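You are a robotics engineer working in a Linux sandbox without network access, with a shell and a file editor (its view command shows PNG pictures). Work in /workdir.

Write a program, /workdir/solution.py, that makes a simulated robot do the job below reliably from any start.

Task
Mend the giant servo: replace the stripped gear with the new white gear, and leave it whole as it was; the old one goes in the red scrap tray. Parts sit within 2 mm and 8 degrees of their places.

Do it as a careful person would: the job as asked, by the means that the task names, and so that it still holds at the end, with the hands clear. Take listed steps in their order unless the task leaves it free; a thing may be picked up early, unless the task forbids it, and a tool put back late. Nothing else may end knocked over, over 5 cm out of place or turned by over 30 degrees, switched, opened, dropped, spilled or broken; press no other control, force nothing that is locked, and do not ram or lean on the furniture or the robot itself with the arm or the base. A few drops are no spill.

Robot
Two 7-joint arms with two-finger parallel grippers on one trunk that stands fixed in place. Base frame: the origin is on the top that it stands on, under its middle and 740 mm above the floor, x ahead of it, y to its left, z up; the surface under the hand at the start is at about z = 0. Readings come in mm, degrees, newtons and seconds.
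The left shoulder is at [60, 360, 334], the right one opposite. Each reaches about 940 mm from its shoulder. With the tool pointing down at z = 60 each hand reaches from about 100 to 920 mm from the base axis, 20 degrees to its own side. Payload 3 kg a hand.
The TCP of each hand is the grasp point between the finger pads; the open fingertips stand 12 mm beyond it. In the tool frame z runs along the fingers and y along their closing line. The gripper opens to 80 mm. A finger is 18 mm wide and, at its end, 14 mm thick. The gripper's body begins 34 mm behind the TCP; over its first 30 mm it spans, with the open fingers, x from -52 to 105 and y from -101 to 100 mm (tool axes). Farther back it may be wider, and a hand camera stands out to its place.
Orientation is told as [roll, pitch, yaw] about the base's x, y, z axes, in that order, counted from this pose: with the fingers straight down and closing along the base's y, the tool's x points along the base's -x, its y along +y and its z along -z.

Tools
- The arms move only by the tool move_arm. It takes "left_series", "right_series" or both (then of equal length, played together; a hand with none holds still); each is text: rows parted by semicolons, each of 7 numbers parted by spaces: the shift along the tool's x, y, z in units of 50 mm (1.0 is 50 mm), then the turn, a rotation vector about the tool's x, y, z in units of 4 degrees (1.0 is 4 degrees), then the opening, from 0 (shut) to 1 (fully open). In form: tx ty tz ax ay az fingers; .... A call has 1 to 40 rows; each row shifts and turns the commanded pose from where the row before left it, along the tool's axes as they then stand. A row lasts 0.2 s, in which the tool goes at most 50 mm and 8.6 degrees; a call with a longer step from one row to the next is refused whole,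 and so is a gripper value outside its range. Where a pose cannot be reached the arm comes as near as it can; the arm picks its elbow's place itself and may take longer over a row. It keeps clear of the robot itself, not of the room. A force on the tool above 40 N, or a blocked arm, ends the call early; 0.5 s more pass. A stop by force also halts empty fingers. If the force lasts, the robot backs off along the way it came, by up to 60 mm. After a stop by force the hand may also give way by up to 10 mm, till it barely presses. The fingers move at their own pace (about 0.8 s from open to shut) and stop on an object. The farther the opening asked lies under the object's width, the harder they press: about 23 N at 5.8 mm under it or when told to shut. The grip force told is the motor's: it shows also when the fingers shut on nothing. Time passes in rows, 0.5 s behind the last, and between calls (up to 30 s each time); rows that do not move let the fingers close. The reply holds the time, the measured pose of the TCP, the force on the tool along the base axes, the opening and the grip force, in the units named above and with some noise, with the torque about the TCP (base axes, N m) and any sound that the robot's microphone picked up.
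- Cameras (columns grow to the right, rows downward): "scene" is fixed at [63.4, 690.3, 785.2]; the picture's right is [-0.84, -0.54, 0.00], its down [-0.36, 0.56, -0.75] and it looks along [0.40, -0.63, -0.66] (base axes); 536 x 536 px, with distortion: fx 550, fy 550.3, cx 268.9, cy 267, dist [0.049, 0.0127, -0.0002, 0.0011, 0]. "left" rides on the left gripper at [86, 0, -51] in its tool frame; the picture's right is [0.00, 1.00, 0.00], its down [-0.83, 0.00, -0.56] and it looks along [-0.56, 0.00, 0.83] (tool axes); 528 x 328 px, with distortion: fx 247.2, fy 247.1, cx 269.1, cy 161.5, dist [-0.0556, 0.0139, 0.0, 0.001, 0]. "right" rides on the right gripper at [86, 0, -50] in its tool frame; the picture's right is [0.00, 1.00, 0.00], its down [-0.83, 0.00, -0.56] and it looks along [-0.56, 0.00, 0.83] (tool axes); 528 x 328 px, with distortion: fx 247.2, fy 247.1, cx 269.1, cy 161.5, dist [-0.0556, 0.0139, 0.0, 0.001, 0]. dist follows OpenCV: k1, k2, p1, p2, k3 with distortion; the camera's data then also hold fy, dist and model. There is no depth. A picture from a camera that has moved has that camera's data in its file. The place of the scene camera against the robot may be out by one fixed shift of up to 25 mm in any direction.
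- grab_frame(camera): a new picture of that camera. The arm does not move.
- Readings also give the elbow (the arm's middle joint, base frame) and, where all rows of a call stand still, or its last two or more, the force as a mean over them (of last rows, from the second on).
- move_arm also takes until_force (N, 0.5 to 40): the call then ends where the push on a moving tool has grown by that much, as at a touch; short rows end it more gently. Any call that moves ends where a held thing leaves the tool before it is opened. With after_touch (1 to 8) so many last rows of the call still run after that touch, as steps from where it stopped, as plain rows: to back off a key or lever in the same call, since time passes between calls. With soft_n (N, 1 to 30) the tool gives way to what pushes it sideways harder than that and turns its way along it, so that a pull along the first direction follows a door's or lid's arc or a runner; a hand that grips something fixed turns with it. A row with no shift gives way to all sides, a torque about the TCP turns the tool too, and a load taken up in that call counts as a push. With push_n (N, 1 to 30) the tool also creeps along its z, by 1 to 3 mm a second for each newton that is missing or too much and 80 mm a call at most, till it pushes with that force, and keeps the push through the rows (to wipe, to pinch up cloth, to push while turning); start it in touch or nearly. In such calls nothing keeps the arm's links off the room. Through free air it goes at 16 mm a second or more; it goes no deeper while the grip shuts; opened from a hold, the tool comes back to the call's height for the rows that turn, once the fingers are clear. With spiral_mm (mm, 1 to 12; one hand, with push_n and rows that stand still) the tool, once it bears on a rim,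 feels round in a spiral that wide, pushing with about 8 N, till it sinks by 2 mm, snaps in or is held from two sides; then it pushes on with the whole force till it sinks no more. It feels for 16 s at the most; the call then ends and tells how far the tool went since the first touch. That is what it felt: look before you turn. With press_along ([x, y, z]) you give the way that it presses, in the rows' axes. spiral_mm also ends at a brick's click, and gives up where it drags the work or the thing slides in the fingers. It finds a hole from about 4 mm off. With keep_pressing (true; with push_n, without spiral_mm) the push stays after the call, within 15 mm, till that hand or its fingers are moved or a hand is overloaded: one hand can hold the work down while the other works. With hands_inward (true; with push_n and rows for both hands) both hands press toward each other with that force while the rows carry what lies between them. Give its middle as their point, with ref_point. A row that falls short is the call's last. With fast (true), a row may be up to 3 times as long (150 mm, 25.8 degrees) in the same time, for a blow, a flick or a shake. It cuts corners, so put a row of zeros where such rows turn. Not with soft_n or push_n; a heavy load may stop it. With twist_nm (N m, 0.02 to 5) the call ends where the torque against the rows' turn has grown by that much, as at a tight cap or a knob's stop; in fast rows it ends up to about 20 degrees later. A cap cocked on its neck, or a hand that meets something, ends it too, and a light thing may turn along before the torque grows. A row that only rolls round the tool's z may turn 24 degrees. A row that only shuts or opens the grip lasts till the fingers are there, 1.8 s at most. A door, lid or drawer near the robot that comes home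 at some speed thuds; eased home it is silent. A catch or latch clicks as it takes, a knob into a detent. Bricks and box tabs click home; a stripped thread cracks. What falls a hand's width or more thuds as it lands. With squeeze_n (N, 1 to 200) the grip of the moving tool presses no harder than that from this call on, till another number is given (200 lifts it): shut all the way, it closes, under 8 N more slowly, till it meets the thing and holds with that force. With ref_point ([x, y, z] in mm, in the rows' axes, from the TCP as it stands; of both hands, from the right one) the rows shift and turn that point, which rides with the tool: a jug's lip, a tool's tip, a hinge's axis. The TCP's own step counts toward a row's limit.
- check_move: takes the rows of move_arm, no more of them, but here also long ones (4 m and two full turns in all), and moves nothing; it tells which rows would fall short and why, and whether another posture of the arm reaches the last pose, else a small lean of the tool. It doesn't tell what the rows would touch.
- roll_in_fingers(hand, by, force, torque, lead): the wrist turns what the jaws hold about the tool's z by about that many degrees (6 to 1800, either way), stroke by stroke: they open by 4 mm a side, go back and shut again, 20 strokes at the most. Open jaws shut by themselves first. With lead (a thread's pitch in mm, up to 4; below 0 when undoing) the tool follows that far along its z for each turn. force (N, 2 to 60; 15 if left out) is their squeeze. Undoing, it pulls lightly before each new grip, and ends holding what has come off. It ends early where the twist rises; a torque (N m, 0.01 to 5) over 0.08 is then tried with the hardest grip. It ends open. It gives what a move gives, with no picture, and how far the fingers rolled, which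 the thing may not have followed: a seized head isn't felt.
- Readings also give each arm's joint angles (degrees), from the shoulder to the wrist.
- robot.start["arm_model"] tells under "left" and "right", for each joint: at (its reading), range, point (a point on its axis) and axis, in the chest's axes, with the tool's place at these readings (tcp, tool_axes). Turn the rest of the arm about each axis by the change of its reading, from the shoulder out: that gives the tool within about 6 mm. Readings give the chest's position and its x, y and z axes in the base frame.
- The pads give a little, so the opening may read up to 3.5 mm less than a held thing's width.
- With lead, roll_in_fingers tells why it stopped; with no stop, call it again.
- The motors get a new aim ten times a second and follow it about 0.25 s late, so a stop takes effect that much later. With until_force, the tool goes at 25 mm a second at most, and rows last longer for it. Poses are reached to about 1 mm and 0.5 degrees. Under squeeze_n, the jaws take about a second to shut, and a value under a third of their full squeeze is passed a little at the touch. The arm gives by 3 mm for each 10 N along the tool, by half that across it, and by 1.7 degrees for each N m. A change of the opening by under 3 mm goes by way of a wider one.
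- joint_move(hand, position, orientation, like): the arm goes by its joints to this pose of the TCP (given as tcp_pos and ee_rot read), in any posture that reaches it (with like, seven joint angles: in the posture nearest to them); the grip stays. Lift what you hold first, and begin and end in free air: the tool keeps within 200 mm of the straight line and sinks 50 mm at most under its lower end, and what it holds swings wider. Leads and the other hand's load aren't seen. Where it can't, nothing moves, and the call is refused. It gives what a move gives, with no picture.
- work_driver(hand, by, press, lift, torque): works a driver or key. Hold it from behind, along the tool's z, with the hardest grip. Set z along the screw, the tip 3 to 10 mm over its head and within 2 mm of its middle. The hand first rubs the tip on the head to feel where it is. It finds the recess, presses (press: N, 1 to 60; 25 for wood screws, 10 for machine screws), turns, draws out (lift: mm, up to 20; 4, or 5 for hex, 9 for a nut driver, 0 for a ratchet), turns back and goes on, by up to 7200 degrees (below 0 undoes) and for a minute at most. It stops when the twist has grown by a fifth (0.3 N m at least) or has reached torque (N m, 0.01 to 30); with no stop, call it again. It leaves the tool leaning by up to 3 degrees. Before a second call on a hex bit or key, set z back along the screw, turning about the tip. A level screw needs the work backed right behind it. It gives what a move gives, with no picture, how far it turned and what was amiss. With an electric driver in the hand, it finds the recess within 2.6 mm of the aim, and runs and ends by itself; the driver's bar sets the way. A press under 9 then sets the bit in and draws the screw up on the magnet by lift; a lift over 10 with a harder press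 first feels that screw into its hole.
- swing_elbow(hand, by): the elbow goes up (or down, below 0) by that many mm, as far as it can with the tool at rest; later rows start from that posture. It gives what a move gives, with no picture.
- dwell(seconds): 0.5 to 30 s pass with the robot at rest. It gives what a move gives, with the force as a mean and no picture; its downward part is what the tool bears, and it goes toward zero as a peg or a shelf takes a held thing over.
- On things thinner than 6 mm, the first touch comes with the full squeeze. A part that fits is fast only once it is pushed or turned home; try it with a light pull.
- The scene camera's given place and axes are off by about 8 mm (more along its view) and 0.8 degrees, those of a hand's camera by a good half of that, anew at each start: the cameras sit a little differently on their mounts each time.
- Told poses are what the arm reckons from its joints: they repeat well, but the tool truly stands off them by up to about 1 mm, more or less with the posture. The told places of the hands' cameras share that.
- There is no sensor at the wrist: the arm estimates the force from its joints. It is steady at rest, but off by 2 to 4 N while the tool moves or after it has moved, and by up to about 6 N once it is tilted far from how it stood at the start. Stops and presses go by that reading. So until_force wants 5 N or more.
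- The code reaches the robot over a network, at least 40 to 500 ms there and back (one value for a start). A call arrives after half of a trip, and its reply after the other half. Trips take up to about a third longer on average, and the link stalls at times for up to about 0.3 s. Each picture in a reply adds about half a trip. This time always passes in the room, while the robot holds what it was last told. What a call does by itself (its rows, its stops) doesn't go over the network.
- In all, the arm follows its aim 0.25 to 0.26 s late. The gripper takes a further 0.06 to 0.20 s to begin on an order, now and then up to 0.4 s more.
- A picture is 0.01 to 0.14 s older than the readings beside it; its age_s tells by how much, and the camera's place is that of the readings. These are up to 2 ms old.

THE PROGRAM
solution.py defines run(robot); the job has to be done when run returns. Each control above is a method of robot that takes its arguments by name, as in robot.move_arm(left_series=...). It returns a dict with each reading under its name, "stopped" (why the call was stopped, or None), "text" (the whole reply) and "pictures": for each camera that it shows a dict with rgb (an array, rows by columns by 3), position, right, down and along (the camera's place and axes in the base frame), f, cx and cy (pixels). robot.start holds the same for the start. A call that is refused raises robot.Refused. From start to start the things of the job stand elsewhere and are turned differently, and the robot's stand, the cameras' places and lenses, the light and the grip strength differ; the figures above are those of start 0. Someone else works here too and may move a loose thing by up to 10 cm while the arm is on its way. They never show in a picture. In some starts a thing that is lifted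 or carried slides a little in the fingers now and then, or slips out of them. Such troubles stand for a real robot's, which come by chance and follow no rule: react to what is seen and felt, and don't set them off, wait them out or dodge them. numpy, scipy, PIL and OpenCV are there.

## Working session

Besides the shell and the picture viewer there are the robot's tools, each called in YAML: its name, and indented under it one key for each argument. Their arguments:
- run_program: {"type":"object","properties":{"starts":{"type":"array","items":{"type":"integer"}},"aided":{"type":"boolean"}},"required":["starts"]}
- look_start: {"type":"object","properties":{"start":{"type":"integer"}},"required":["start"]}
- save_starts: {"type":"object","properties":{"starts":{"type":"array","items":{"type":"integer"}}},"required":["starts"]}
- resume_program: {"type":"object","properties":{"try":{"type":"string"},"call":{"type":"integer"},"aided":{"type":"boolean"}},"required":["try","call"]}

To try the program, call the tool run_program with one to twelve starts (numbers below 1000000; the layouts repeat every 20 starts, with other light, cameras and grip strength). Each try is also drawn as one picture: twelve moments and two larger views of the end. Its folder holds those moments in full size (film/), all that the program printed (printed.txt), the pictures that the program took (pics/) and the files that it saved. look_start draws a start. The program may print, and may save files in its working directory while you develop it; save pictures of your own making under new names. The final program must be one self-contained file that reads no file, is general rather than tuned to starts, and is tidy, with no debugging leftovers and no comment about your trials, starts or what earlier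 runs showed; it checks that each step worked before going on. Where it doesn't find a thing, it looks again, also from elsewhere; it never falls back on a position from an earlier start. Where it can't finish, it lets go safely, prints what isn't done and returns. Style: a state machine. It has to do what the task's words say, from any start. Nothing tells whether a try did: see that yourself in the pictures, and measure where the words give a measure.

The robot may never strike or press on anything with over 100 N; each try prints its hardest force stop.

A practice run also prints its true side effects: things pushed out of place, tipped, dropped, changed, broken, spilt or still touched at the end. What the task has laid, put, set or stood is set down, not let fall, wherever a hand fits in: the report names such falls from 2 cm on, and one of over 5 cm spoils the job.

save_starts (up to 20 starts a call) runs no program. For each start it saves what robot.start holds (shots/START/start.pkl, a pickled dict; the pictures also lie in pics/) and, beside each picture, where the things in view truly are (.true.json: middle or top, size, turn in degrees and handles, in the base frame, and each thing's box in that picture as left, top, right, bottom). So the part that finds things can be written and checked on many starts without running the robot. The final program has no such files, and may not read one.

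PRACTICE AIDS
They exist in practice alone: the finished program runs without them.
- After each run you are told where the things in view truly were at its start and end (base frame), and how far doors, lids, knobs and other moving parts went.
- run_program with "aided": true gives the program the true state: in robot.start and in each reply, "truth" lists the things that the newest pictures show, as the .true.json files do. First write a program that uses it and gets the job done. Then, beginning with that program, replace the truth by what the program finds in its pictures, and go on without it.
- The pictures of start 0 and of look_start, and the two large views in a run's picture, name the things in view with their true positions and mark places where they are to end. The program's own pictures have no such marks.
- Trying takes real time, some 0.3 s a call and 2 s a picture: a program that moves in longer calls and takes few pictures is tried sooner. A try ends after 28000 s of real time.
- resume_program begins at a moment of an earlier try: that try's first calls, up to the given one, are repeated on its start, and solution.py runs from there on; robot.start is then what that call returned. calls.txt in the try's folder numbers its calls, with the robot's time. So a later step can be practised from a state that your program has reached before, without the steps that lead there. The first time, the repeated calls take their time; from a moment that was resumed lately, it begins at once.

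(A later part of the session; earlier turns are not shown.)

View /tmp/m.png

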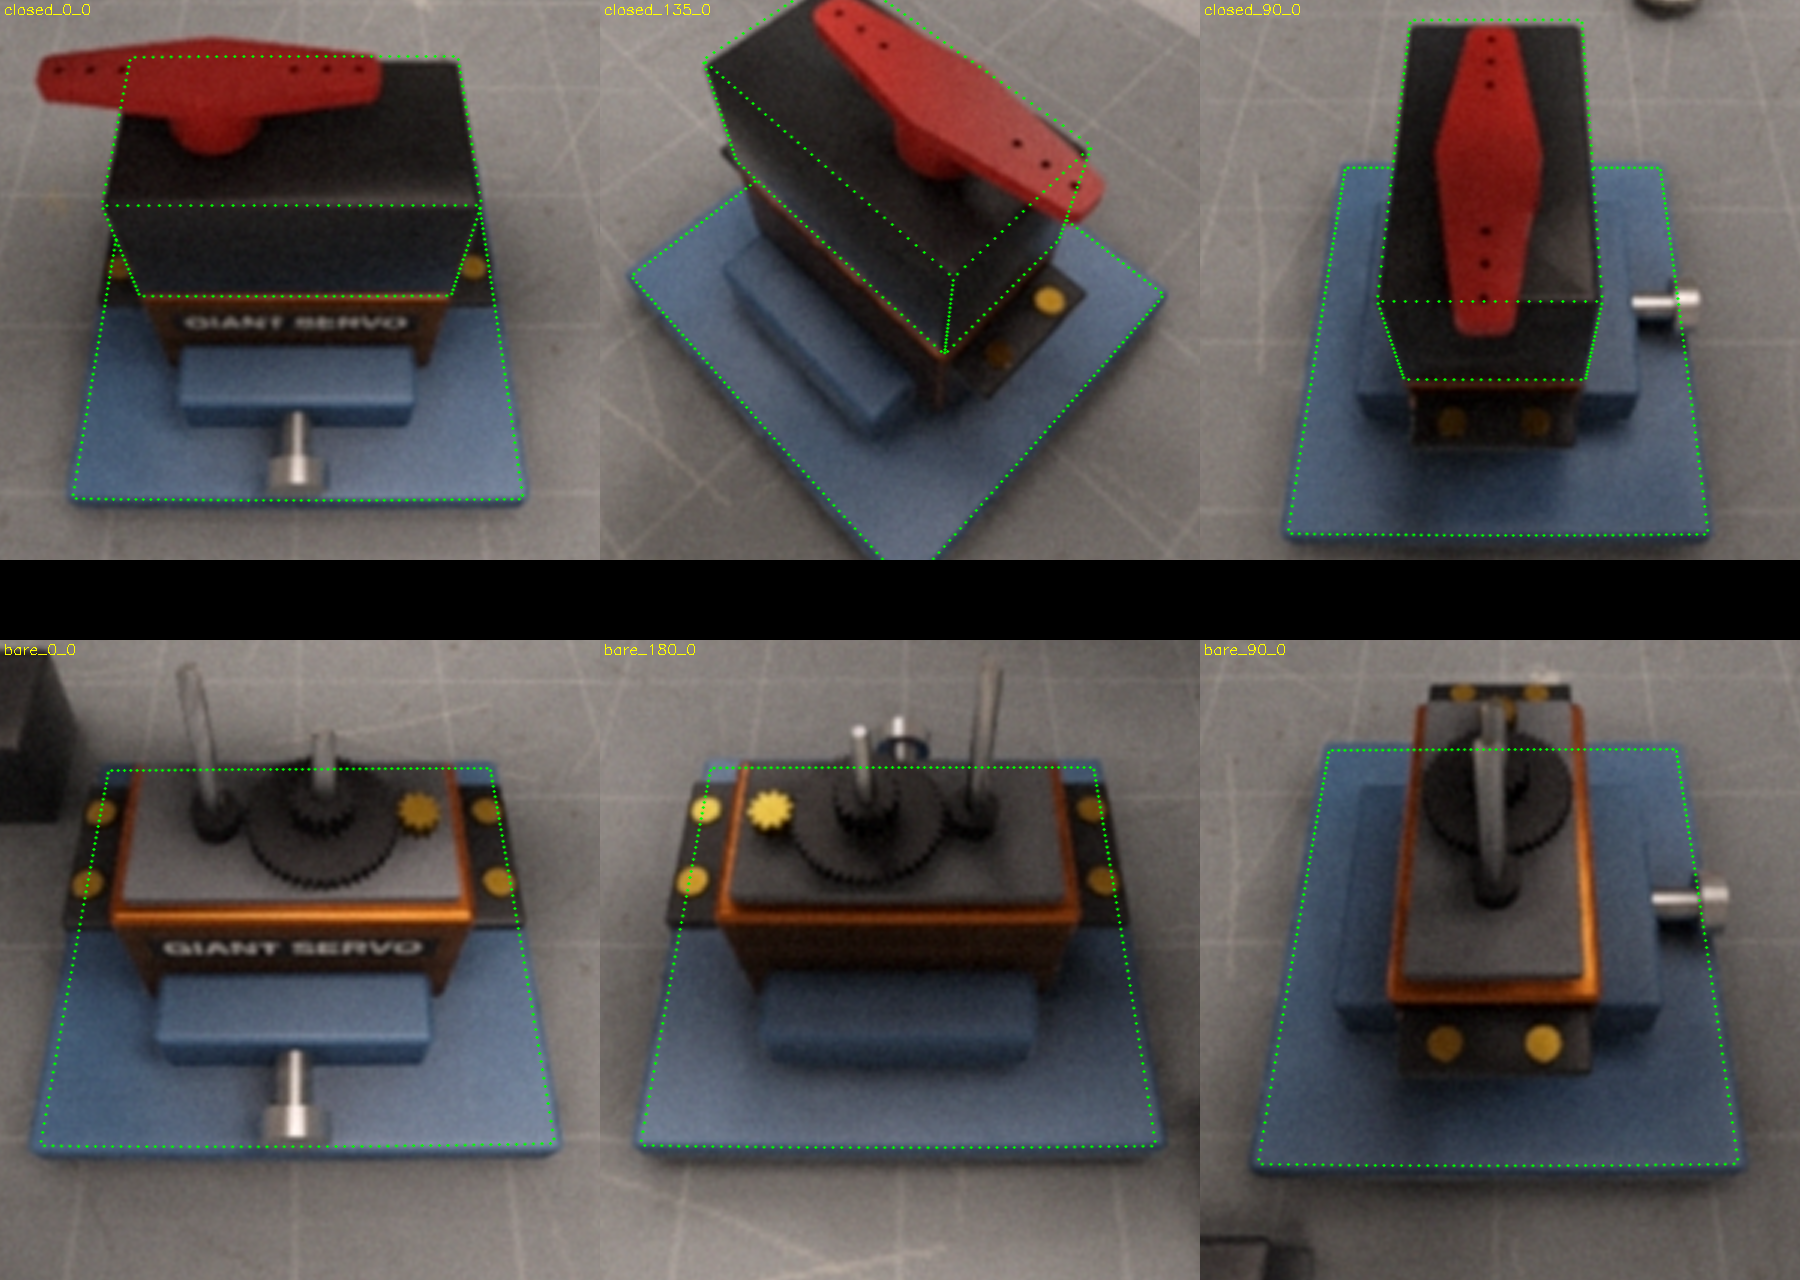

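```bash
cd /workdir && ls && ls src dev runs && cat src/10_geometry.py
```

```text
dev
pics
runs
shots
solution.py
src
start0
dev:
a1.py
a2.py
e1.py
e2.py
e3.py
e4.py
e5.py
e6.py
e7.py
e8.py
lib.py
m1.py
mont.py
v.py

runs:
002_start0
003_start0
004_start0
005_start0
006_start0
007_start0
008_start0
009_start0
010_start1
010_start2
010_start3
010_start4
010_start6
010_start7
011_start10
011_start11
011_start12
011_start13
011_start14
011_start2
011_start4
011_start6
011_start8
011_start9
012_start10
012_start11
012_start12
012_start13
012_start14
012_start15
012_start4
012_start6
012_start8
012_start9
013_start11
014_start16

src:
10_geometry.py
30_vision.py
# ---------------------------------------------------------------- geometry

DOWN = np.diag([-1.0, 1.0, -1.0])


def turn(axis, degrees):
    axis = np.asarray(axis, float)
    return Rotation.from_rotvec(axis / np.linalg.norm(axis) * degrees, degrees=True).as_matrix()


def about_z(degrees):
    c, s = math.cos(math.radians(degrees)), math.sin(math.radians(degrees))
    return np.array([[c, -s, 0.0], [s, c, 0.0], [0.0, 0.0, 1.0]])


def wrap(degrees, period=360.0):
    return (degrees + period / 2) % period - period / 2


def norm(v):
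    return float(np.linalg.norm(v))


class Pose:
    """A rigid placement: position p in mm and rotation matrix R."""

    def __init__(self, p=(0, 0, 0), R=None):
        self.p = np.array(p, float)
        self.R = np.eye(3) if R is None else np.array(R, float)

    def __call__(self, points):
        return np.asarray(points, float) @ self.R.T + self.p

    def __mul__(self, other):
        return Pose(self(other.p), self.R @ other.R)

    def inv(self):
        return Pose(-self.R.T @ self.p, self.R.T)

    def shifted(self, dx=0.0, dy=0.0, dz=0.0):
        return Pose(self.p + [dx, dy, dz], self.R)

    def at_height(self, z):
        return Pose([self.p[0], self.p[1], z], self.R)

    def nudged(self, d):
        """Shifted by d[:3] and turned about its own origin by the rotation vector d[3:] (degrees)."""
        return Pose(self.p + d[:3], cv2.Rodrigues(np.radians(np.asarray(d[3:], float)))[0] @ self.R)

    @property
    def yaw(self):
        return math.degrees(math.atan2(-self.R[0, 1], self.R[1, 1]))

    @property
    def tilt(self):
        return math.degrees(math.acos(np.clip(self.R[2, 2], -1, 1)))


class Solid:
    """A convex body between two counter-clockwise outlines, with points sampled along its edges.

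    `edges` names those worth looking for in a picture: b(ottom), t(op), s(ides), o(utline of a round side).
    """

    def __init__(self, low, high, edges="bts", spacing=2.0, solid=True):
        low, high = np.asarray(low, float), np.asarray(high, float)
        self.corners = np.vstack([low, high])
        self.solid = solid
        ahead = np.roll(np.arange(len(low)), -1)
        sides = np.cross(low[ahead] - low, high - low)
        sides /= np.linalg.norm(sides, axis=1, keepdims=True)
        up = np.array([0.0, 0.0, 1.0])
        self.normals = np.vstack([sides, up, -up])
        self.offsets = np.einsum("ij,ij->i", self.normals, np.vstack([low, high[0], low[0]]))
        self.centre = self.corners.mean(0)
        self.radius = np.linalg.norm(self.corners - self.centre, axis=1).max()
        self.samples = []
        for i, j in enumerate(ahead):
            if "b" in edges:
                self._sample(low[i], low[j], sides[i], -up, False, spacing)
            if "t" in edges:
                self._sample(high[i], high[j], sides[i], up, False, spacing)
            if "s" in edges or "o" in edges:
                self._sample(low[j], high[j], sides[i], sides[j], "o" in edges, spacing)

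    def _sample(self, a, b, face, other_face, outline_only, spacing):
        n = max(1, int(round(norm(b - a) / spacing)))
        for f in (np.arange(n) + 0.5) / n:
            self.samples.append([*(a + f * (b - a)), *((b - a) / norm(b - a)), *face, *other_face, outline_only])

    def hides(self, eye, points, margin):
        """Which of the points lie behind this body (grown by `margin`) as seen from `eye`."""
        rays = points - eye
        length = np.linalg.norm(rays, axis=1)
        rays = rays / length[:, None]
        to_centre = self.centre - eye
        hidden = to_centre @ to_centre - (rays @ to_centre) ** 2 < (self.radius + abs(margin)) ** 2
        near = np.flatnonzero(hidden)
        slope = rays[near] @ self.normals.T
        slope[np.abs(slope) < 1e-9] = 1e-9
        reach = (self.offsets + margin - self.normals @ eye) / slope
        enter = np.where(slope < 0, reach, 0).max(1)
        leave = np.where(slope > 0, reach, np.inf).min(1)
        hidden[near] = (enter < leave) & (enter < length[near])
        return hidden

    def gap(self, points):
        """A lower bound of each point's distance from the body, negative inside."""
        return (points @ self.normals.T - self.offsets).max(1)


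def prism(outline, z0, z1, edges="bts", **options):
    outline = np.asarray(outline, float)
    return Solid(np.c_[outline, np.full(len(outline), z0)], np.c_[outline, np.full(len(outline), z1)], edges, **options)


def rectangle(x0, x1, y0, y1):
    return np.array([(x0, y0), (x1, y0), (x1, y1), (x0, y1)], float)


def box(x0, x1, y0, y1, z0, z1, edges="bts", **options):
    return prism(rectangle(x0, x1, y0, y1), z0, z1, edges, **options)


def cylinder(r, z0, z1, edges="bto", at=(0, 0), **options):
    n = 32 if r > 10 else 20 if r > 4 else 12
    angles = np.arange(n) * 2 * np.pi / n
    outline = np.c_[np.cos(angles), np.sin(angles)] * r / math.cos(math.pi / n)
    return prism(outline + at, z0, z1, edges, **options)


def ring(r, z, at=(0, 0), underside=False):
    """A circle drawn on a face, such as the mouth of a hole."""
    mark = cylinder(r, z - 0.01, z + 0.01, "t", at, solid=False)
    for sample in mark.samples:
        sample[6:12] = [0, 0, -1 if underside else 1] * 2
    return mark


class Model:
    """The shape of a thing in its own frame."""

    def __init__(self, *solids):
        samples = np.array([s for solid in solids for s in solid.samples], float).reshape(-1, 13)
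        self.points, self.tangents = samples[:, 0:3], samples[:, 3:6]
        self.faces, self.other_faces, self.outline_only = samples[:, 6:9], samples[:, 9:12], samples[:, 12] > 0
        self.solids = [s for s in solids if s.solid]
        self.corners = np.vstack([s.corners for s in self.solids])

    def hides(self, eye, points, margin):
        hidden = np.zeros(len(points), bool)
        for solid in self.solids:
            hidden |= solid.hides(eye, points, margin)
        return hidden

    def edges_seen_from(self, eye):
        rays = eye - self.points
        front = np.einsum("ij,ij->i", rays, self.faces) > 0
        other = np.einsum("ij,ij->i", rays, self.other_faces) > 0
        index = np.flatnonzero(np.where(self.outline_only, front != other, front | other))
        return index[~self.hides(eye, self.points[index], -0.15)]

    def gap(self, points):
        return np.min([s.gap(points) for s in self.solids], axis=0)

    def lowest(self, pose):
        return pose(self.corners)[:, 2].min()

    def highest(self, pose):
        return pose(self.corners)[:, 2].max()
```

```bash
cd /workdir && cat src/30_vision.py && cat dev/v.py && cat dev/m1.py
```

```text
# ---------------------------------------------------------------- pictures and edge fitting

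class View:
    """One picture with its camera; `mount` corrects the told camera pose in the camera's own axes."""

    def __init__(self, picture, tool=None, opening=None):
        self.rgb = picture["rgb"]
        self.height, self.width = self.rgb.shape[:2]
        axes = np.column_stack([picture["right"], picture["down"], picture["along"]])
        self.told = Pose(picture["position"], Rotation.from_matrix(axes).as_matrix())
        self.camera = self.told
        self.focal = np.array([picture["f"], picture.get("fy", picture["f"])])
        self.middle = np.array([picture["cx"], picture["cy"]])
        self.distortion = np.array(picture.get("dist", np.zeros(5)), float)
        self.tool, self.opening = tool, opening
        self.smooth = cv2.GaussianBlur(self.rgb.astype(np.float32), (0, 0), 0.7)
        self.gradient = [cv2.Sobel(self.smooth, cv2.CV_32F, *order, ksize=1) / 2 for order in ((1, 0), (0, 1))]

    def mount(self, correction):
        self.camera = self.told * correction
        return self

    def project(self, points):
        local = (np.asarray(points, float) - self.camera.p) @ self.camera.R
        depth = np.maximum(local[..., 2], 1.0)
        x, y = np.clip(local[..., 0] / depth, -2, 2), np.clip(local[..., 1] / depth, -2, 2)
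        k1, k2, p1, p2, k3 = self.distortion
        r2 = x * x + y * y
        scale = 1 + r2 * (k1 + r2 * (k2 + r2 * k3))
        return np.stack([x * scale + 2 * p1 * x * y + p2 * (r2 + 2 * x * x),
                         y * scale + p1 * (r2 + 2 * y * y) + 2 * p2 * x * y], -1) * self.focal + self.middle

    def on_plane(self, pixels, z):
        """Where the rays through the pixels meet the level plane at height z."""
        matrix = np.array([[self.focal[0], 0, self.middle[0]], [0, self.focal[1], self.middle[1]], [0, 0, 1]])
        flat = cv2.undistortPoints(np.asarray(pixels, float).reshape(-1, 1, 2), matrix, self.distortion)[:, 0]
        rays = np.c_[flat, np.ones(len(flat))] @ self.camera.R.T
        return self.camera.p + rays * ((z - self.camera.p[2]) / np.minimum(rays[:, 2], -1e-3))[:, None]

    def shows(self, pixels, border=3):
        return np.all((pixels >= border) & (pixels <= np.array([self.width, self.height]) - 1 - border), axis=-1)

    def fingers(self):
        if self.tool is None:
            return []
        return [(FINGER, self.tool * Pose([0, side * self.opening / 2, 0], about_z(90 - 90 * side))) for side in (1, -1)]

    def hidden(self, points, things, margin=0.5):
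        hidden = np.zeros(len(points), bool)
        for model, pose in things:
            back = pose.inv()
            hidden |= model.hides(back(self.camera.p), back(points), margin)
        return hidden

    def edges(self, model, pose, others):
        """The model's edge points that this picture should show, their pixels and their normals there."""
        index = model.edges_seen_from(pose.inv()(self.camera.p))
        points = pose(model.points[index])
        pixels = self.project(points)
        along = self.project(points + 0.2 * model.tangents[index] @ pose.R.T) - pixels
        length = np.linalg.norm(along, axis=1)
        keep = self.shows(pixels) & (length > 0.04) & ~self.hidden(points, others)
        normals = along[keep][:, ::-1] * [1, -1] / length[keep, None]
        return index[keep], pixels[keep], normals

    def contrast(self, pixels, normals, offsets):
        """Signed colour gradient across each edge point, at the given offsets along its normal."""
        total = 0
        for aside in (-1.2, 0, 1.2):
            at = pixels[:, None] + normals[:, None] * offsets[:, None] + aside * (normals[:, ::-1] * [1, -1])[:, None]
            at = at.astype(np.float32)
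            for axis in (0, 1):
                total = total + normals[:, axis, None, None] * cv2.remap(
                    self.gradient[axis], at[..., 0], at[..., 1], cv2.INTER_LINEAR, borderMode=cv2.BORDER_CONSTANT)
        return total / 3

    def edge_candidates(self, pixels, normals, reach):
        """Offsets along the normals at which the picture has an edge, and how clear each is (0 to 1)."""
        offsets = np.arange(-reach - 1.0, reach + 1.1)
        strength = np.linalg.norm(self.contrast(pixels, normals, offsets), axis=2)
        before, here, after = strength[:, :-2], strength[:, 1:-1], strength[:, 2:]
        peak = (here >= before) & (here > after)
        shift = 0.5 * (before - after) / np.minimum(before - 2 * here + after, -1e-6)
        return offsets[1:-1] + np.clip(shift, -0.5, 0.5), peak * here ** 2 / (here ** 2 + FAINT_EDGE ** 2)


FAINT_EDGE = 7.0
COARSE, MEDIUM, FINE = (10, 7, 5, 3, 2, 2), (6, 4, 3, 2, 2), (3, 2, 2)


def fit_edges(arrange, doubt, reaches=MEDIUM):
    """Find the parameters that lay model edges on picture edges.

    arrange(x) lists (view, model, pose, other things) for the parameters x, whose prior is 0 +- doubt.
    Returns x and the share of the model edges that found a picture edge.
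    """
    doubt = np.asarray(doubt, float)
    x = np.zeros(len(doubt))
    share = 0.0
    for reach in reaches:
        sights = []
        for number, (view, model, pose, others) in enumerate(arrange(x)):
            index, pixels, normals = view.edges(model, pose, others)
            if len(index):
                sights.append((number, index, pixels, normals, *view.edge_candidates(pixels, normals, reach)))
        if sum(len(s[1]) for s in sights) < 12:
            return x, 0.0

        def moved(y):
            scene = arrange(y)
            return np.concatenate([
                np.einsum("ij,ij->i", scene[n][0].project(scene[n][2](scene[n][1].points[index])) - pixels, normals)
                for n, index, pixels, normals, _, _ in sights])

        offsets, clarity = np.vstack([s[4] for s in sights]), np.vstack([s[5] for s in sights])
        jacobian = np.column_stack([moved(x + 0.01 * unit) / 0.01 for unit in np.eye(len(x))])
        step = np.zeros(len(x))
        for width in np.geomspace(reach * 0.55, max(0.55, reach * 0.22), 6):
            miss = offsets - (jacobian @ step)[:, None]
            likeness = clarity * np.exp(-0.5 * (miss / width) ** 2)
            likeness /= likeness.sum(1, keepdims=True) + 0.15
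            weight = likeness.sum(1) / (4 * max(width, 0.7)) ** 2
            target = (likeness * offsets).sum(1) / np.maximum(likeness.sum(1), 1e-9)
            step = np.linalg.solve(jacobian.T @ (weight[:, None] * jacobian) + np.diag(doubt ** -2),
                                   jacobian.T @ (weight * target) - x / doubt ** 2)
        x = x + step
        miss = offsets - (jacobian @ step)[:, None]
        share = float((clarity * np.exp(-0.5 * (miss / 0.9) ** 2)).max(1).mean())
    return x, share


import sys,glob,pickle,math,time,os
import numpy as np, cv2
from scipy.spatial.transform import Rotation
def _load(*names):
    for n in names: exec(compile(open('/workdir/src/'+n).read(),n,'exec'),globals())
_load('10_geometry.py','30_vision.py')
def loadview(path):
    d=pickle.load(open(path,'rb')); v=View(d['pic'],Pose(d['pos'],d['R']),d['opening']); v.truth=d.get('truth'); v.name=os.path.basename(path)[:-4]; return v
def overlay(v,items,sc=3,crop=None,rot=True):
    im=cv2.resize(v.rgb[:,:,::-1],None,fx=sc,fy=sc,interpolation=cv2.INTER_CUBIC); allp=[]
    for m,p,o in items:
        idx,px,nr=v.edges(m,p,o); allp.append(px)
        for q in px: cv2.circle(im,tuple(np.round(((q+0.5)*sc-0.5)*16).astype(int).tolist()),14,(0,255,0),-1,cv2.LINE_AA,4)
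    if crop:
        c=np.vstack(allp); c=((c.min(0)+c.max(0))/2*sc).astype(int); w,h=crop
        x0=int(np.clip(c[0]-w//2,0,max(0,im.shape[1]-w))); y0=int(np.clip(c[1]-h//2,0,max(0,im.shape[0]-h))); im=im[y0:y0+h,x0:x0+w]
    im=np.ascontiguousarray(im[::-1,::-1] if rot else im)
    cv2.putText(im,getattr(v,'name',''),(3,14),0,0.5,(0,255,255),1)
    return im
def tile(ims,cols,out='/tmp/m.png'):
    h=max(i.shape[0] for i in ims); w=max(i.shape[1] for i in ims)
    ims=[np.pad(i,((0,h-i.shape[0]),(0,w-i.shape[1]),(0,0))) for i in ims]
    while len(ims)%cols: ims.append(np.zeros_like(ims[0]))
    cv2.imwrite(out,np.vstack([np.hstack(ims[i:i+cols]) for i in range(0,len(ims),cols)]))
np.set_printoptions(precision=2,suppress=True,linewidth=170)
exec(open('/workdir/dev/v.py').read())
FINGER=Model(box(-9,9,0,14,-12,12))
D='runs/014_start16/'
vs=[loadview(p) for p in sorted(glob.glob(D+'closed_*.pkl'))]
M=Model(box(-55,55,-60,60,0,8,'t'),box(-20,20,-36.5,36.5,58,96))
S=Pose([356.6,40,12])
def arr(x):
    c=Pose().nudged(x[:6]); s=S.nudged([x[6],x[7],0,0,0,x[8]])
    return [(v.mount(c),M,s,v.fingers()) for v in vs]
x,sh=fit_edges(arr,[4,4,5,.6,.6,.6,2,2,1],(14,10,7,5,3,2,2)); print(x,sh)
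np.save('/tmp/x16.npy',x)
c=Pose().nudged(x[:6]); s=S.nudged([x[6],x[7],0,0,0,x[8]])
print('told mount',[(v.tool.inv()*v.told).p for v in vs[:3]])
ims=[overlay(v,[(M,s,v.fingers())],3,(600,560)) for v in [vs[0],vs[1],vs[5]]]
# orthographic side views of the bare servo
def ortho(v,o,ex,ey,w,h,sc=5):
    g=np.mgrid[0:h*sc,0:w*sc]/sc
    P=s(np.array(o)+g[1][...,None]*np.array(ex)+g[0][...,None]*np.array(ey))
    px=v.mount(c).project(P).astype(np.float32)
    im=cv2.remap(v.rgb[:,:,::-1],px[...,0],px[...,1],cv2.INTER_CUBIC)
    for k in range(0,w,10): cv2.line(im,(k*sc,0),(k*sc,10),(0,255,0),1)
    for k in range(0,h,10): cv2.line(im,(0,k*sc),(10,k*sc),(0,255,0),1)
    return im
for n in ('bare_0_0','bare_180_0','bare_90_0'):
    v=loadview(D+n+'.pkl').mount(c); ims.append(overlay(v,[(Model(box(-55,55,-60,60,0,8,'t')),s,v.fingers())],3,(600,640)))
tile(ims,3)
```

```bash
cd /workdir && cat dev/lib.py && cat dev/a2.py
```

```text
import numpy as np, cv2, pickle, os, time
from scipy.spatial.transform import Rotation as Rot
R0 = np.diag([-1.0, 1.0, -1.0])
def rpy(r=0,p=0,y=0):
    return Rot.from_euler('xyz',[r,p,y],degrees=True).as_matrix() @ R0
class Arm:
    def __init__(s, robot, side):
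        s.robot=robot; s.side=side; s.take(robot.start); s.sync(); s.grip=min(1.0,s.opening/80)
        if s.r[s.side+'_grasp_force']>3: s.grip=0.0
    def take(s, r):
        s.r=r; s.pos=np.array(r[s.side+'_tcp_pos'],float); s.R=rpy(*r[s.side+'_ee_rot'])
        s.force=np.array(r[s.side+'_ft_force']); s.opening=r[s.side+'_opening']
    def sync(s):
        s.cp=s.pos.copy(); s.cR=s.R.copy()
    def rows(s, p, R, grip, step=40., ang=7.5, n=None):
        d=np.asarray(p,float)-s.cp; rv=Rot.from_matrix(s.cR.T@R).as_rotvec(degrees=True)
        n=n or max(1,int(np.ceil(max(np.linalg.norm(d)/step,np.linalg.norm(rv)/ang))))
        out=[]
        for i in range(n):
            t=s.cR.T@(d/n)/50; a=rv/n/4
            out.append(' '.join('%.5f'%v for v in [*t,*a,grip]))
            s.cp=s.cp+d/n; s.cR=s.cR@Rot.from_rotvec(rv/n,degrees=True).as_matrix()
        return out
    def go(s, p=None, R=None, grip=None, step=40., ang=7.5, hold=0, n=None, log=True, **kw):
        p=s.cp if p is None else p; R=s.cR if R is None else R
        if grip is not None: s.grip=grip
        p0=s.cp.copy(); p=np.array(p,float)
        rows=s.rows(p,R,s.grip,step,ang,n)+['0 0 0 0 0 0 %.4f'%s.grip]*hold
        for i in range(0,len(rows),40):
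            r=s.robot.move_arm(**{s.side+'_series':';'.join(rows[i:i+40])},**kw)
            s.take(r)
            if r['stopped'] and 'row\'s line' in r['stopped'] and np.linalg.norm(p-p0)>0:
                u=(p-p0)/np.linalg.norm(p-p0); s.cp=p0+u*np.dot(s.pos-p0,u); break
            if r['stopped'] or 'out of reach' in r['text']:
                s.sync(); break
        if log: s.log()
        return r
    def fine(s,p,R=None,tol=0.25,**kw):
        p=np.array(p,float); R=s.cR if R is None else R
        s.go(p,R,log=False,**kw)
        for k in range(4):
            e=p-s.pos; er=Rot.from_matrix(R@s.R.T)
            if np.linalg.norm(e[:2])<tol and abs(e[2])<0.5: break
            s.go(p+e,er.as_matrix()@R,log=False); s.cp=p.copy(); s.cR=R.copy()
        s.log('fine%d'%k)
    def log(s,tag=''):
        r=s.r
        extra=[l for l in r['text'].split('\n') if not l.startswith(('time','left_','right_','chest','left joints','right joints','stopped in'))]
        print(tag,'t=%.1f'%r['time'],s.side,'cmd',np.round(s.cp,1),'pos',s.pos,r[s.side+'_ee_rot'],'F',s.force,'T',r[s.side+'_wrist_torque'],'op',s.opening,'gf',r[s.side+'_grasp_force'],('STOP '+r['stopped'][:70]) if r['stopped'] else '',extra or '')
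    def snap(s,name,cam=None):
        cam=cam or s.side
        r=s.robot.grab_frame(camera=cam); p=r['pictures'][cam]
        cv2.imwrite(name+'.png',p['rgb'][:,:,::-1])
        pickle.dump(dict(pic=p,pos=s.pos,R=s.R,truth=r.get('truth'),opening=s.opening),open(name+'.pkl','wb'))
        return p
def cam_pose(cam_at, R):
    return np.asarray(cam_at,float)-R@np.array([86,0,-51.])
def look_at(target, dist, R):
    along=R@np.array([-0.5625,0,0.8268])
    return cam_pose(np.asarray(target,float)-along*dist,R)

def tr(r,key=''):
    for t in r.get('truth') or []:
        if 'centre' in t and key in t['name'] and not any(k in t['name'] for k in ('leaflet','board','clamped','tray','plug')): print('   T',t['name'],t['centre'],t['size'],t['yaw'],t['tilt'],t['foot_top_z'])
class Lost(Exception): pass
def run(robot):
    f=open('log.txt','w')
    def P(*a): print(*a,file=f,flush=True)
    L=Arm(robot,'left'); Rr=Arm(robot,'right')
    Rr.go([350,-400,350],log=False)
    R=rpy(0,0,-90)
    seen={}; held=[None]; rel=[None]; ph=['']
    def upd(r):
        for t in r.get('truth') or []:
            if 'centre' in t:
                o=seen.get(t['name'])
                if o and t['name']!=held[0] and np.linalg.norm(np.array(o['centre'])-t['centre'])>2.5: P('!! MOVED',t['name'],o['centre'],'->',t['centre'],o['yaw'],t['yaw'],'tilt',t['tilt'],'t',r.get('time'),ph[0],L.pos)
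                seen[t['name']]=t
    def go(*a,**k):
        p0=L.pos.copy()
        r=L.go(*a,log=False,**k); upd(r)
        ex=[l for l in r['text'].split('\n') if not l.startswith(('time','left_','right_','chest','left joints','right joints','stopped in','stops so far','heard: pop','heard: snap'))]
        if ex or (r['stopped'] and 'changed by as much' not in r['stopped']): P('  ..',r['time'],held[0],r['stopped'],ex)
        if held[0]:
            t=[t for t in r['truth'] if t['name']==held[0]]
            if t:
                t=t[0]; d=np.array(t['centre'])-L.pos
                if np.linalg.norm(d-rel[0])>1.8 or (L.grip==0 and r['left_grasp_force']<10): P('!! SLID',held[0],ph[0],np.round(d-rel[0],1),'tilt',t['tilt'],t['yaw'],'op',L.opening,'gf',r['left_grasp_force'],p0,'->',L.pos,'t',r['time'])
                rel[0]=d
            if L.opening<5 and L.grip==0: raise Lost()
        return r
    def look(): upd(robot.grab_frame(camera='left'))
    upd(robot.start)
    def SS(): return np.array(seen['clamped giant servo']['centre'][:2])
    S0=np.array(seen['gear cover']['centre'][:2])
    go([*(S0+[40,60]),250],R); look()
    def get(name,dz,op):
        ph[0]='approach '+name
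        if name not in seen: go([*(SS()+[30,16]),150]); look()
        if name not in seen: seen[name]=dict(centre=[*(SS()+[0,-5.7 if 'brass' in name else 16]),{'b':93,'s':87,'o':106}[name[0]]],foot_top_z=[{'b':85,'s':80,'o':93}[name[0]],0],tilt=0,yaw=-90)
        for k in range(3):
            xy=np.array(seen[name]['centre'][:2]); z=seen[name]['foot_top_z'][0]+dz
            if seen[name]['tilt']>15: P('GIVE UP',seen[name]); raise SystemExit
            go([*L.cp[:2],max(L.cp[2],150)],grip=op); go([*xy,150],R,grip=op)
            if name.endswith('gear'): look()
            go([*xy,z+25])
            if np.linalg.norm(np.array(seen[name]['centre'][:2])-xy)<2: break
        go([*xy,z],step=8); go(grip=0,hold=4)
        held[0]=name; rel[0]=np.array(seen[name]['centre'])-L.pos
        P('get',name,'t',L.r['time'],'op',L.opening,'gf',L.r['left_grasp_force'],np.round(rel[0],1))
        ph[0]='lift'
        while L.cp[2]<130+dz-1: go([*xy,min(L.cp[2]+25,130+dz)],step=10)
        go([*xy,L.pos[2]+130-seen[name]['foot_top_z'][0]])
    def put(xy,foot,pre,op,follow=None):
        ph[0]='carry'
        name=held[0]
        a=L.cp[:2].copy(); n=int(np.linalg.norm(xy-a)/80)+1
        for i in range(n): go([*(a+(xy-a)*(i+1)/n),L.cp[2]])
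        if follow: xy=np.array(seen[follow]['centre'][:2])
        ph[0]='lower'
        dz=L.pos[2]-seen[name]['foot_top_z'][0]
        go([*xy,pre+dz],step=20)
        if foot>50: xy=xy-np.round(rel[0][:2])*(np.abs(rel[0][:2])>1.2)
        ph[0]='insert'
        for o in [(0,0),(1.2,0),(-1.2,0),(0,1.2),(0,-1.2),(1.5,1.5),(-1.5,1.5),(1.5,-1.5),(-1.5,-1.5)]:
            go([*(xy+o),pre+dz],step=10)
            r=go([*(xy+o),foot+dz-4],until_force=8,step=4 if foot>50 else 2)
            if L.pos[2]-dz-foot<2.5: break
            P('   blocked',name,o,round(L.pos[2]-dz-foot,1))
            go([*(xy+o),pre+dz],step=10)
        else: P('GIVE UP insertion'); raise SystemExit
        P('put',name,'dz %.1f'%(L.pos[2]-dz-foot),'op',L.opening,seen[name]['centre'],seen[name]['tilt'])
        held[0]=None; ph[0]='leave'
        go(grip=op,hold=3); go([*xy,150],step=25)
    def move(name,dz,op,where,foot,pre,follow=None):
        for k in range(3):
            try:
                get(name,dz,op); put(where(),foot,pre,op,follow); return
            except Lost:
                held[0]=None; go(hold=8); look(); upd(robot.grab_frame(camera='scene')); P('LOST',name,seen[name]['centre'],'tilt',seen[name]['tilt'],'servo',SS())
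        raise SystemExit
    parts=[('red servo arm',16,14,110,0.45,(85,215),123),('gear cover',0,28,70,0.8,(75,125),123),('output gear',16,21,93,0.45,(35,190),123),('brass gear',-5.7,19.5,85,0.45,(85,285),108)]
    try:
        for name,y,dz,foot,op,park,pre in parts: move(name,dz,op,lambda:S0+park,12,18)
        move('stripped gear',18,0.4,lambda:np.array(seen['red scrap tray']['centre'][:2]),16,40,'red scrap tray')
        move('white gear',18,0.45,lambda:SS()+[0,16],80,123)
        for name,y,dz,foot,op,park,pre in parts[::-1]: move(name,dz,op,lambda:SS()+[0,y],foot,pre)
        P('DONE')
    except SystemExit: pass
    except Exception as e: P('GIVE UP crash',repr(e))
```

View /workdir/start0/pics/000_scene.png

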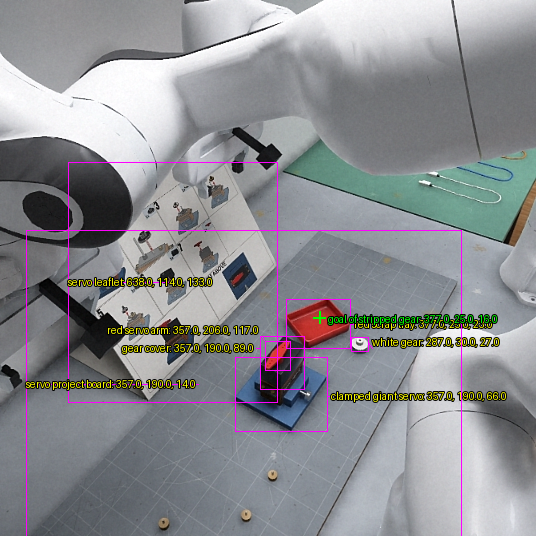

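```bash
cd /workdir && ls runs/014_start16 | head -100 && cat dev/mont.py && cat dev/e8.py
```

```text
bare_0_0.pkl
bare_0_0.png
bare_135_0.pkl
bare_135_0.png
bare_180_0.pkl
bare_180_0.png
bare_225_0.pkl
bare_225_0.png
bare_45_0.pkl
bare_45_0.png
bare_90_0.pkl
bare_90_0.png
calls.txt
closed_0_0.pkl
closed_0_0.png
closed_135_0.pkl
closed_135_0.png
closed_180_0.pkl
closed_180_0.png
closed_225_0.pkl
closed_225_0.png
closed_45_0.pkl
closed_45_0.png
closed_90_0.pkl
closed_90_0.png
film
film.png
fing_0.25.pkl
fing_0.25.png
fing_0.5.pkl
fing_0.5.png
fing_0.75.pkl
fing_0.75.png
fing_0.pkl
fing_0.png
fing_1.pkl
fing_1.png
gears_180_0.pkl
gears_180_0.png
gears_90_0.pkl
gears_90_0.png
grip_104_19.pkl
grip_104_19.png
grip_114_21.pkl
grip_114_21.png
grip_124_14.pkl
grip_124_14.png
grip_98_18.pkl
grip_98_18.png
grip_98_28.pkl
grip_98_28.png
lift_104_19.pkl
lift_104_19.png
lift_114_21.pkl
lift_114_21.png
lift_124_14.pkl
lift_124_14.png
lift_98_18.pkl
lift_98_18.png
lift_98_28.pkl
lift_98_28.png
open_0_0.pkl
open_0_0.png
open_135_0.pkl
open_135_0.png
open_180_0.pkl
open_180_0.png
open_225_0.pkl
open_225_0.png
open_45_0.pkl
open_45_0.png
open_90_0.pkl
open_90_0.png
parts_135_0.pkl
parts_135_0.png
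parts_180_0.pkl
parts_180_0.png
parts_90_0.pkl
parts_90_0.png
pics
printed.txt
solution.py
tray_0_0.pkl
tray_0_0.png
tray_45_0.pkl
tray_45_0.png
tray_90_0.pkl
tray_90_0.png
import sys,cv2,numpy as np
# usage: mont.py out cols scale rot crop files...
out,cols,sc,rot=sys.argv[1],int(sys.argv[2]),float(sys.argv[3]),int(sys.argv[4])
crop=None if sys.argv[5]=='-' else [int(v) for v in sys.argv[5].split(',')]
ims=[]
for f in sys.argv[6:]:
    im=cv2.imread(f)
    if crop: im=im[crop[1]:crop[3],crop[0]:crop[2]]
    if rot: im=im[::-1,::-1]
    im=cv2.resize(im,None,fx=sc,fy=sc,interpolation=cv2.INTER_CUBIC if sc>1 else cv2.INTER_AREA)
    im=np.ascontiguousarray(im)
    cv2.putText(im,'/'.join(f.split('/')[-2:])[-30:-4],(3,12),0,0.42,(0,255,255),1)
    ims.append(im)
h=max(i.shape[0] for i in ims); w=max(i.shape[1] for i in ims)
ims=[np.pad(i,((0,h-i.shape[0]),(0,w-i.shape[1]),(0,0))) for i in ims]
while len(ims)%cols: ims.append(np.zeros_like(ims[0]))
cv2.imwrite(out,np.vstack([np.hstack(ims[i:i+cols]) for i in range(0,len(ims),cols)]))
def run(robot):
    L=Arm(robot,'left'); Rr=Arm(robot,'right')
    Rr.go([350,-400,350],log=False)
    S=np.array([356.6,40,0.])
    R=rpy(0,0,-90)
    def go(*a,**k):
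        r=L.go(*a,log=False,hold=1,**k)
        if r['stopped'] or 'out of reach' in r['text']: L.log()
    go(S+[40,100,250],R)
    def tour(tag,C,yaws,dist,tilts=(0,)):
        for yaw in yaws:
            for t in tilts:
                Rk=rpy(0,0,yaw)@Rot.from_euler('y',t,degrees=True).as_matrix()
                p=look_at(C,dist,Rk); p[2]=max(p[2],C[2]+50)
                go(p,Rk); L.snap(f'{tag}_{-yaw}_{t}')
    tour('closed',S+[0,0,90],(-90,-135,-180,-225,-135,-45,0),165)
    go(S+[0,0,200],R)
    go(S+[0,16,150],R)
    for g in (1,0.75,0.5,0.25,0):
        go(grip=g); go(); go(); L.snap(f'fing_{g}')
    go(grip=0.45)
    def mv(y,z,dz,op,park):
        go(S+[0,y,150],R,grip=op); go(S+[0,y,z],step=10); L.go(grip=0,hold=4,log=False); L.snap(f'grip_{int(z)}_{int(dz)}')
        go(S+[0,y,130+dz],step=10); L.snap(f'lift_{int(z)}_{int(dz)}'); P=S+[*park,0]
        go(P+[0,0,130+dz]); go(P+[0,0,17+dz]); L.go(P+[0,0,9+dz],until_force=6,step=1,log=False); L.go(grip=op,hold=3,log=False); go(P+[0,0,150])
    mv(16,124,14,0.45,(60,200)); mv(0,98,28,0.8,(60,110))
    tour('open',S+[0,0,90],(-90,-180,-225,-135,-45,0),140)
    go(S+[0,0,200],R)
    mv(16,114,21,0.35,(10,170)); mv(-5.7,104.5,19.5,0.35,(10,230)); mv(16,98,18,0.35,(60,270))
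    go(grip=1)
    tour('bare',S+[0,0,90],(-90,-135,-180,-225,-135,-45,0),140)
    go(S+[20,100,200],R)
    tour('parts',S+[30,190,25],(-90,-135,-180),150)
    go(S+[20,200,160],R)
    tour('gears',S+[15,210,15],(-90,-180),125)
    go(S+[0,200,200],R); go(S+[0,-100,200],R)
    tour('tray',S+[0,-140,30],(-90,-45,0),190)
```

```bash
cd /workdir && D=runs/014_start16 && python3 dev/mont.py /tmp/m.png 3 1.8 1 100,20,430,328 $D/bare_0_0.png $D/bare_45_0.png $D/bare_90_0.png $D/bare_135_0.png $D/bare_180_0.png $D/bare_225_0.png
```

```text
(no output)
```

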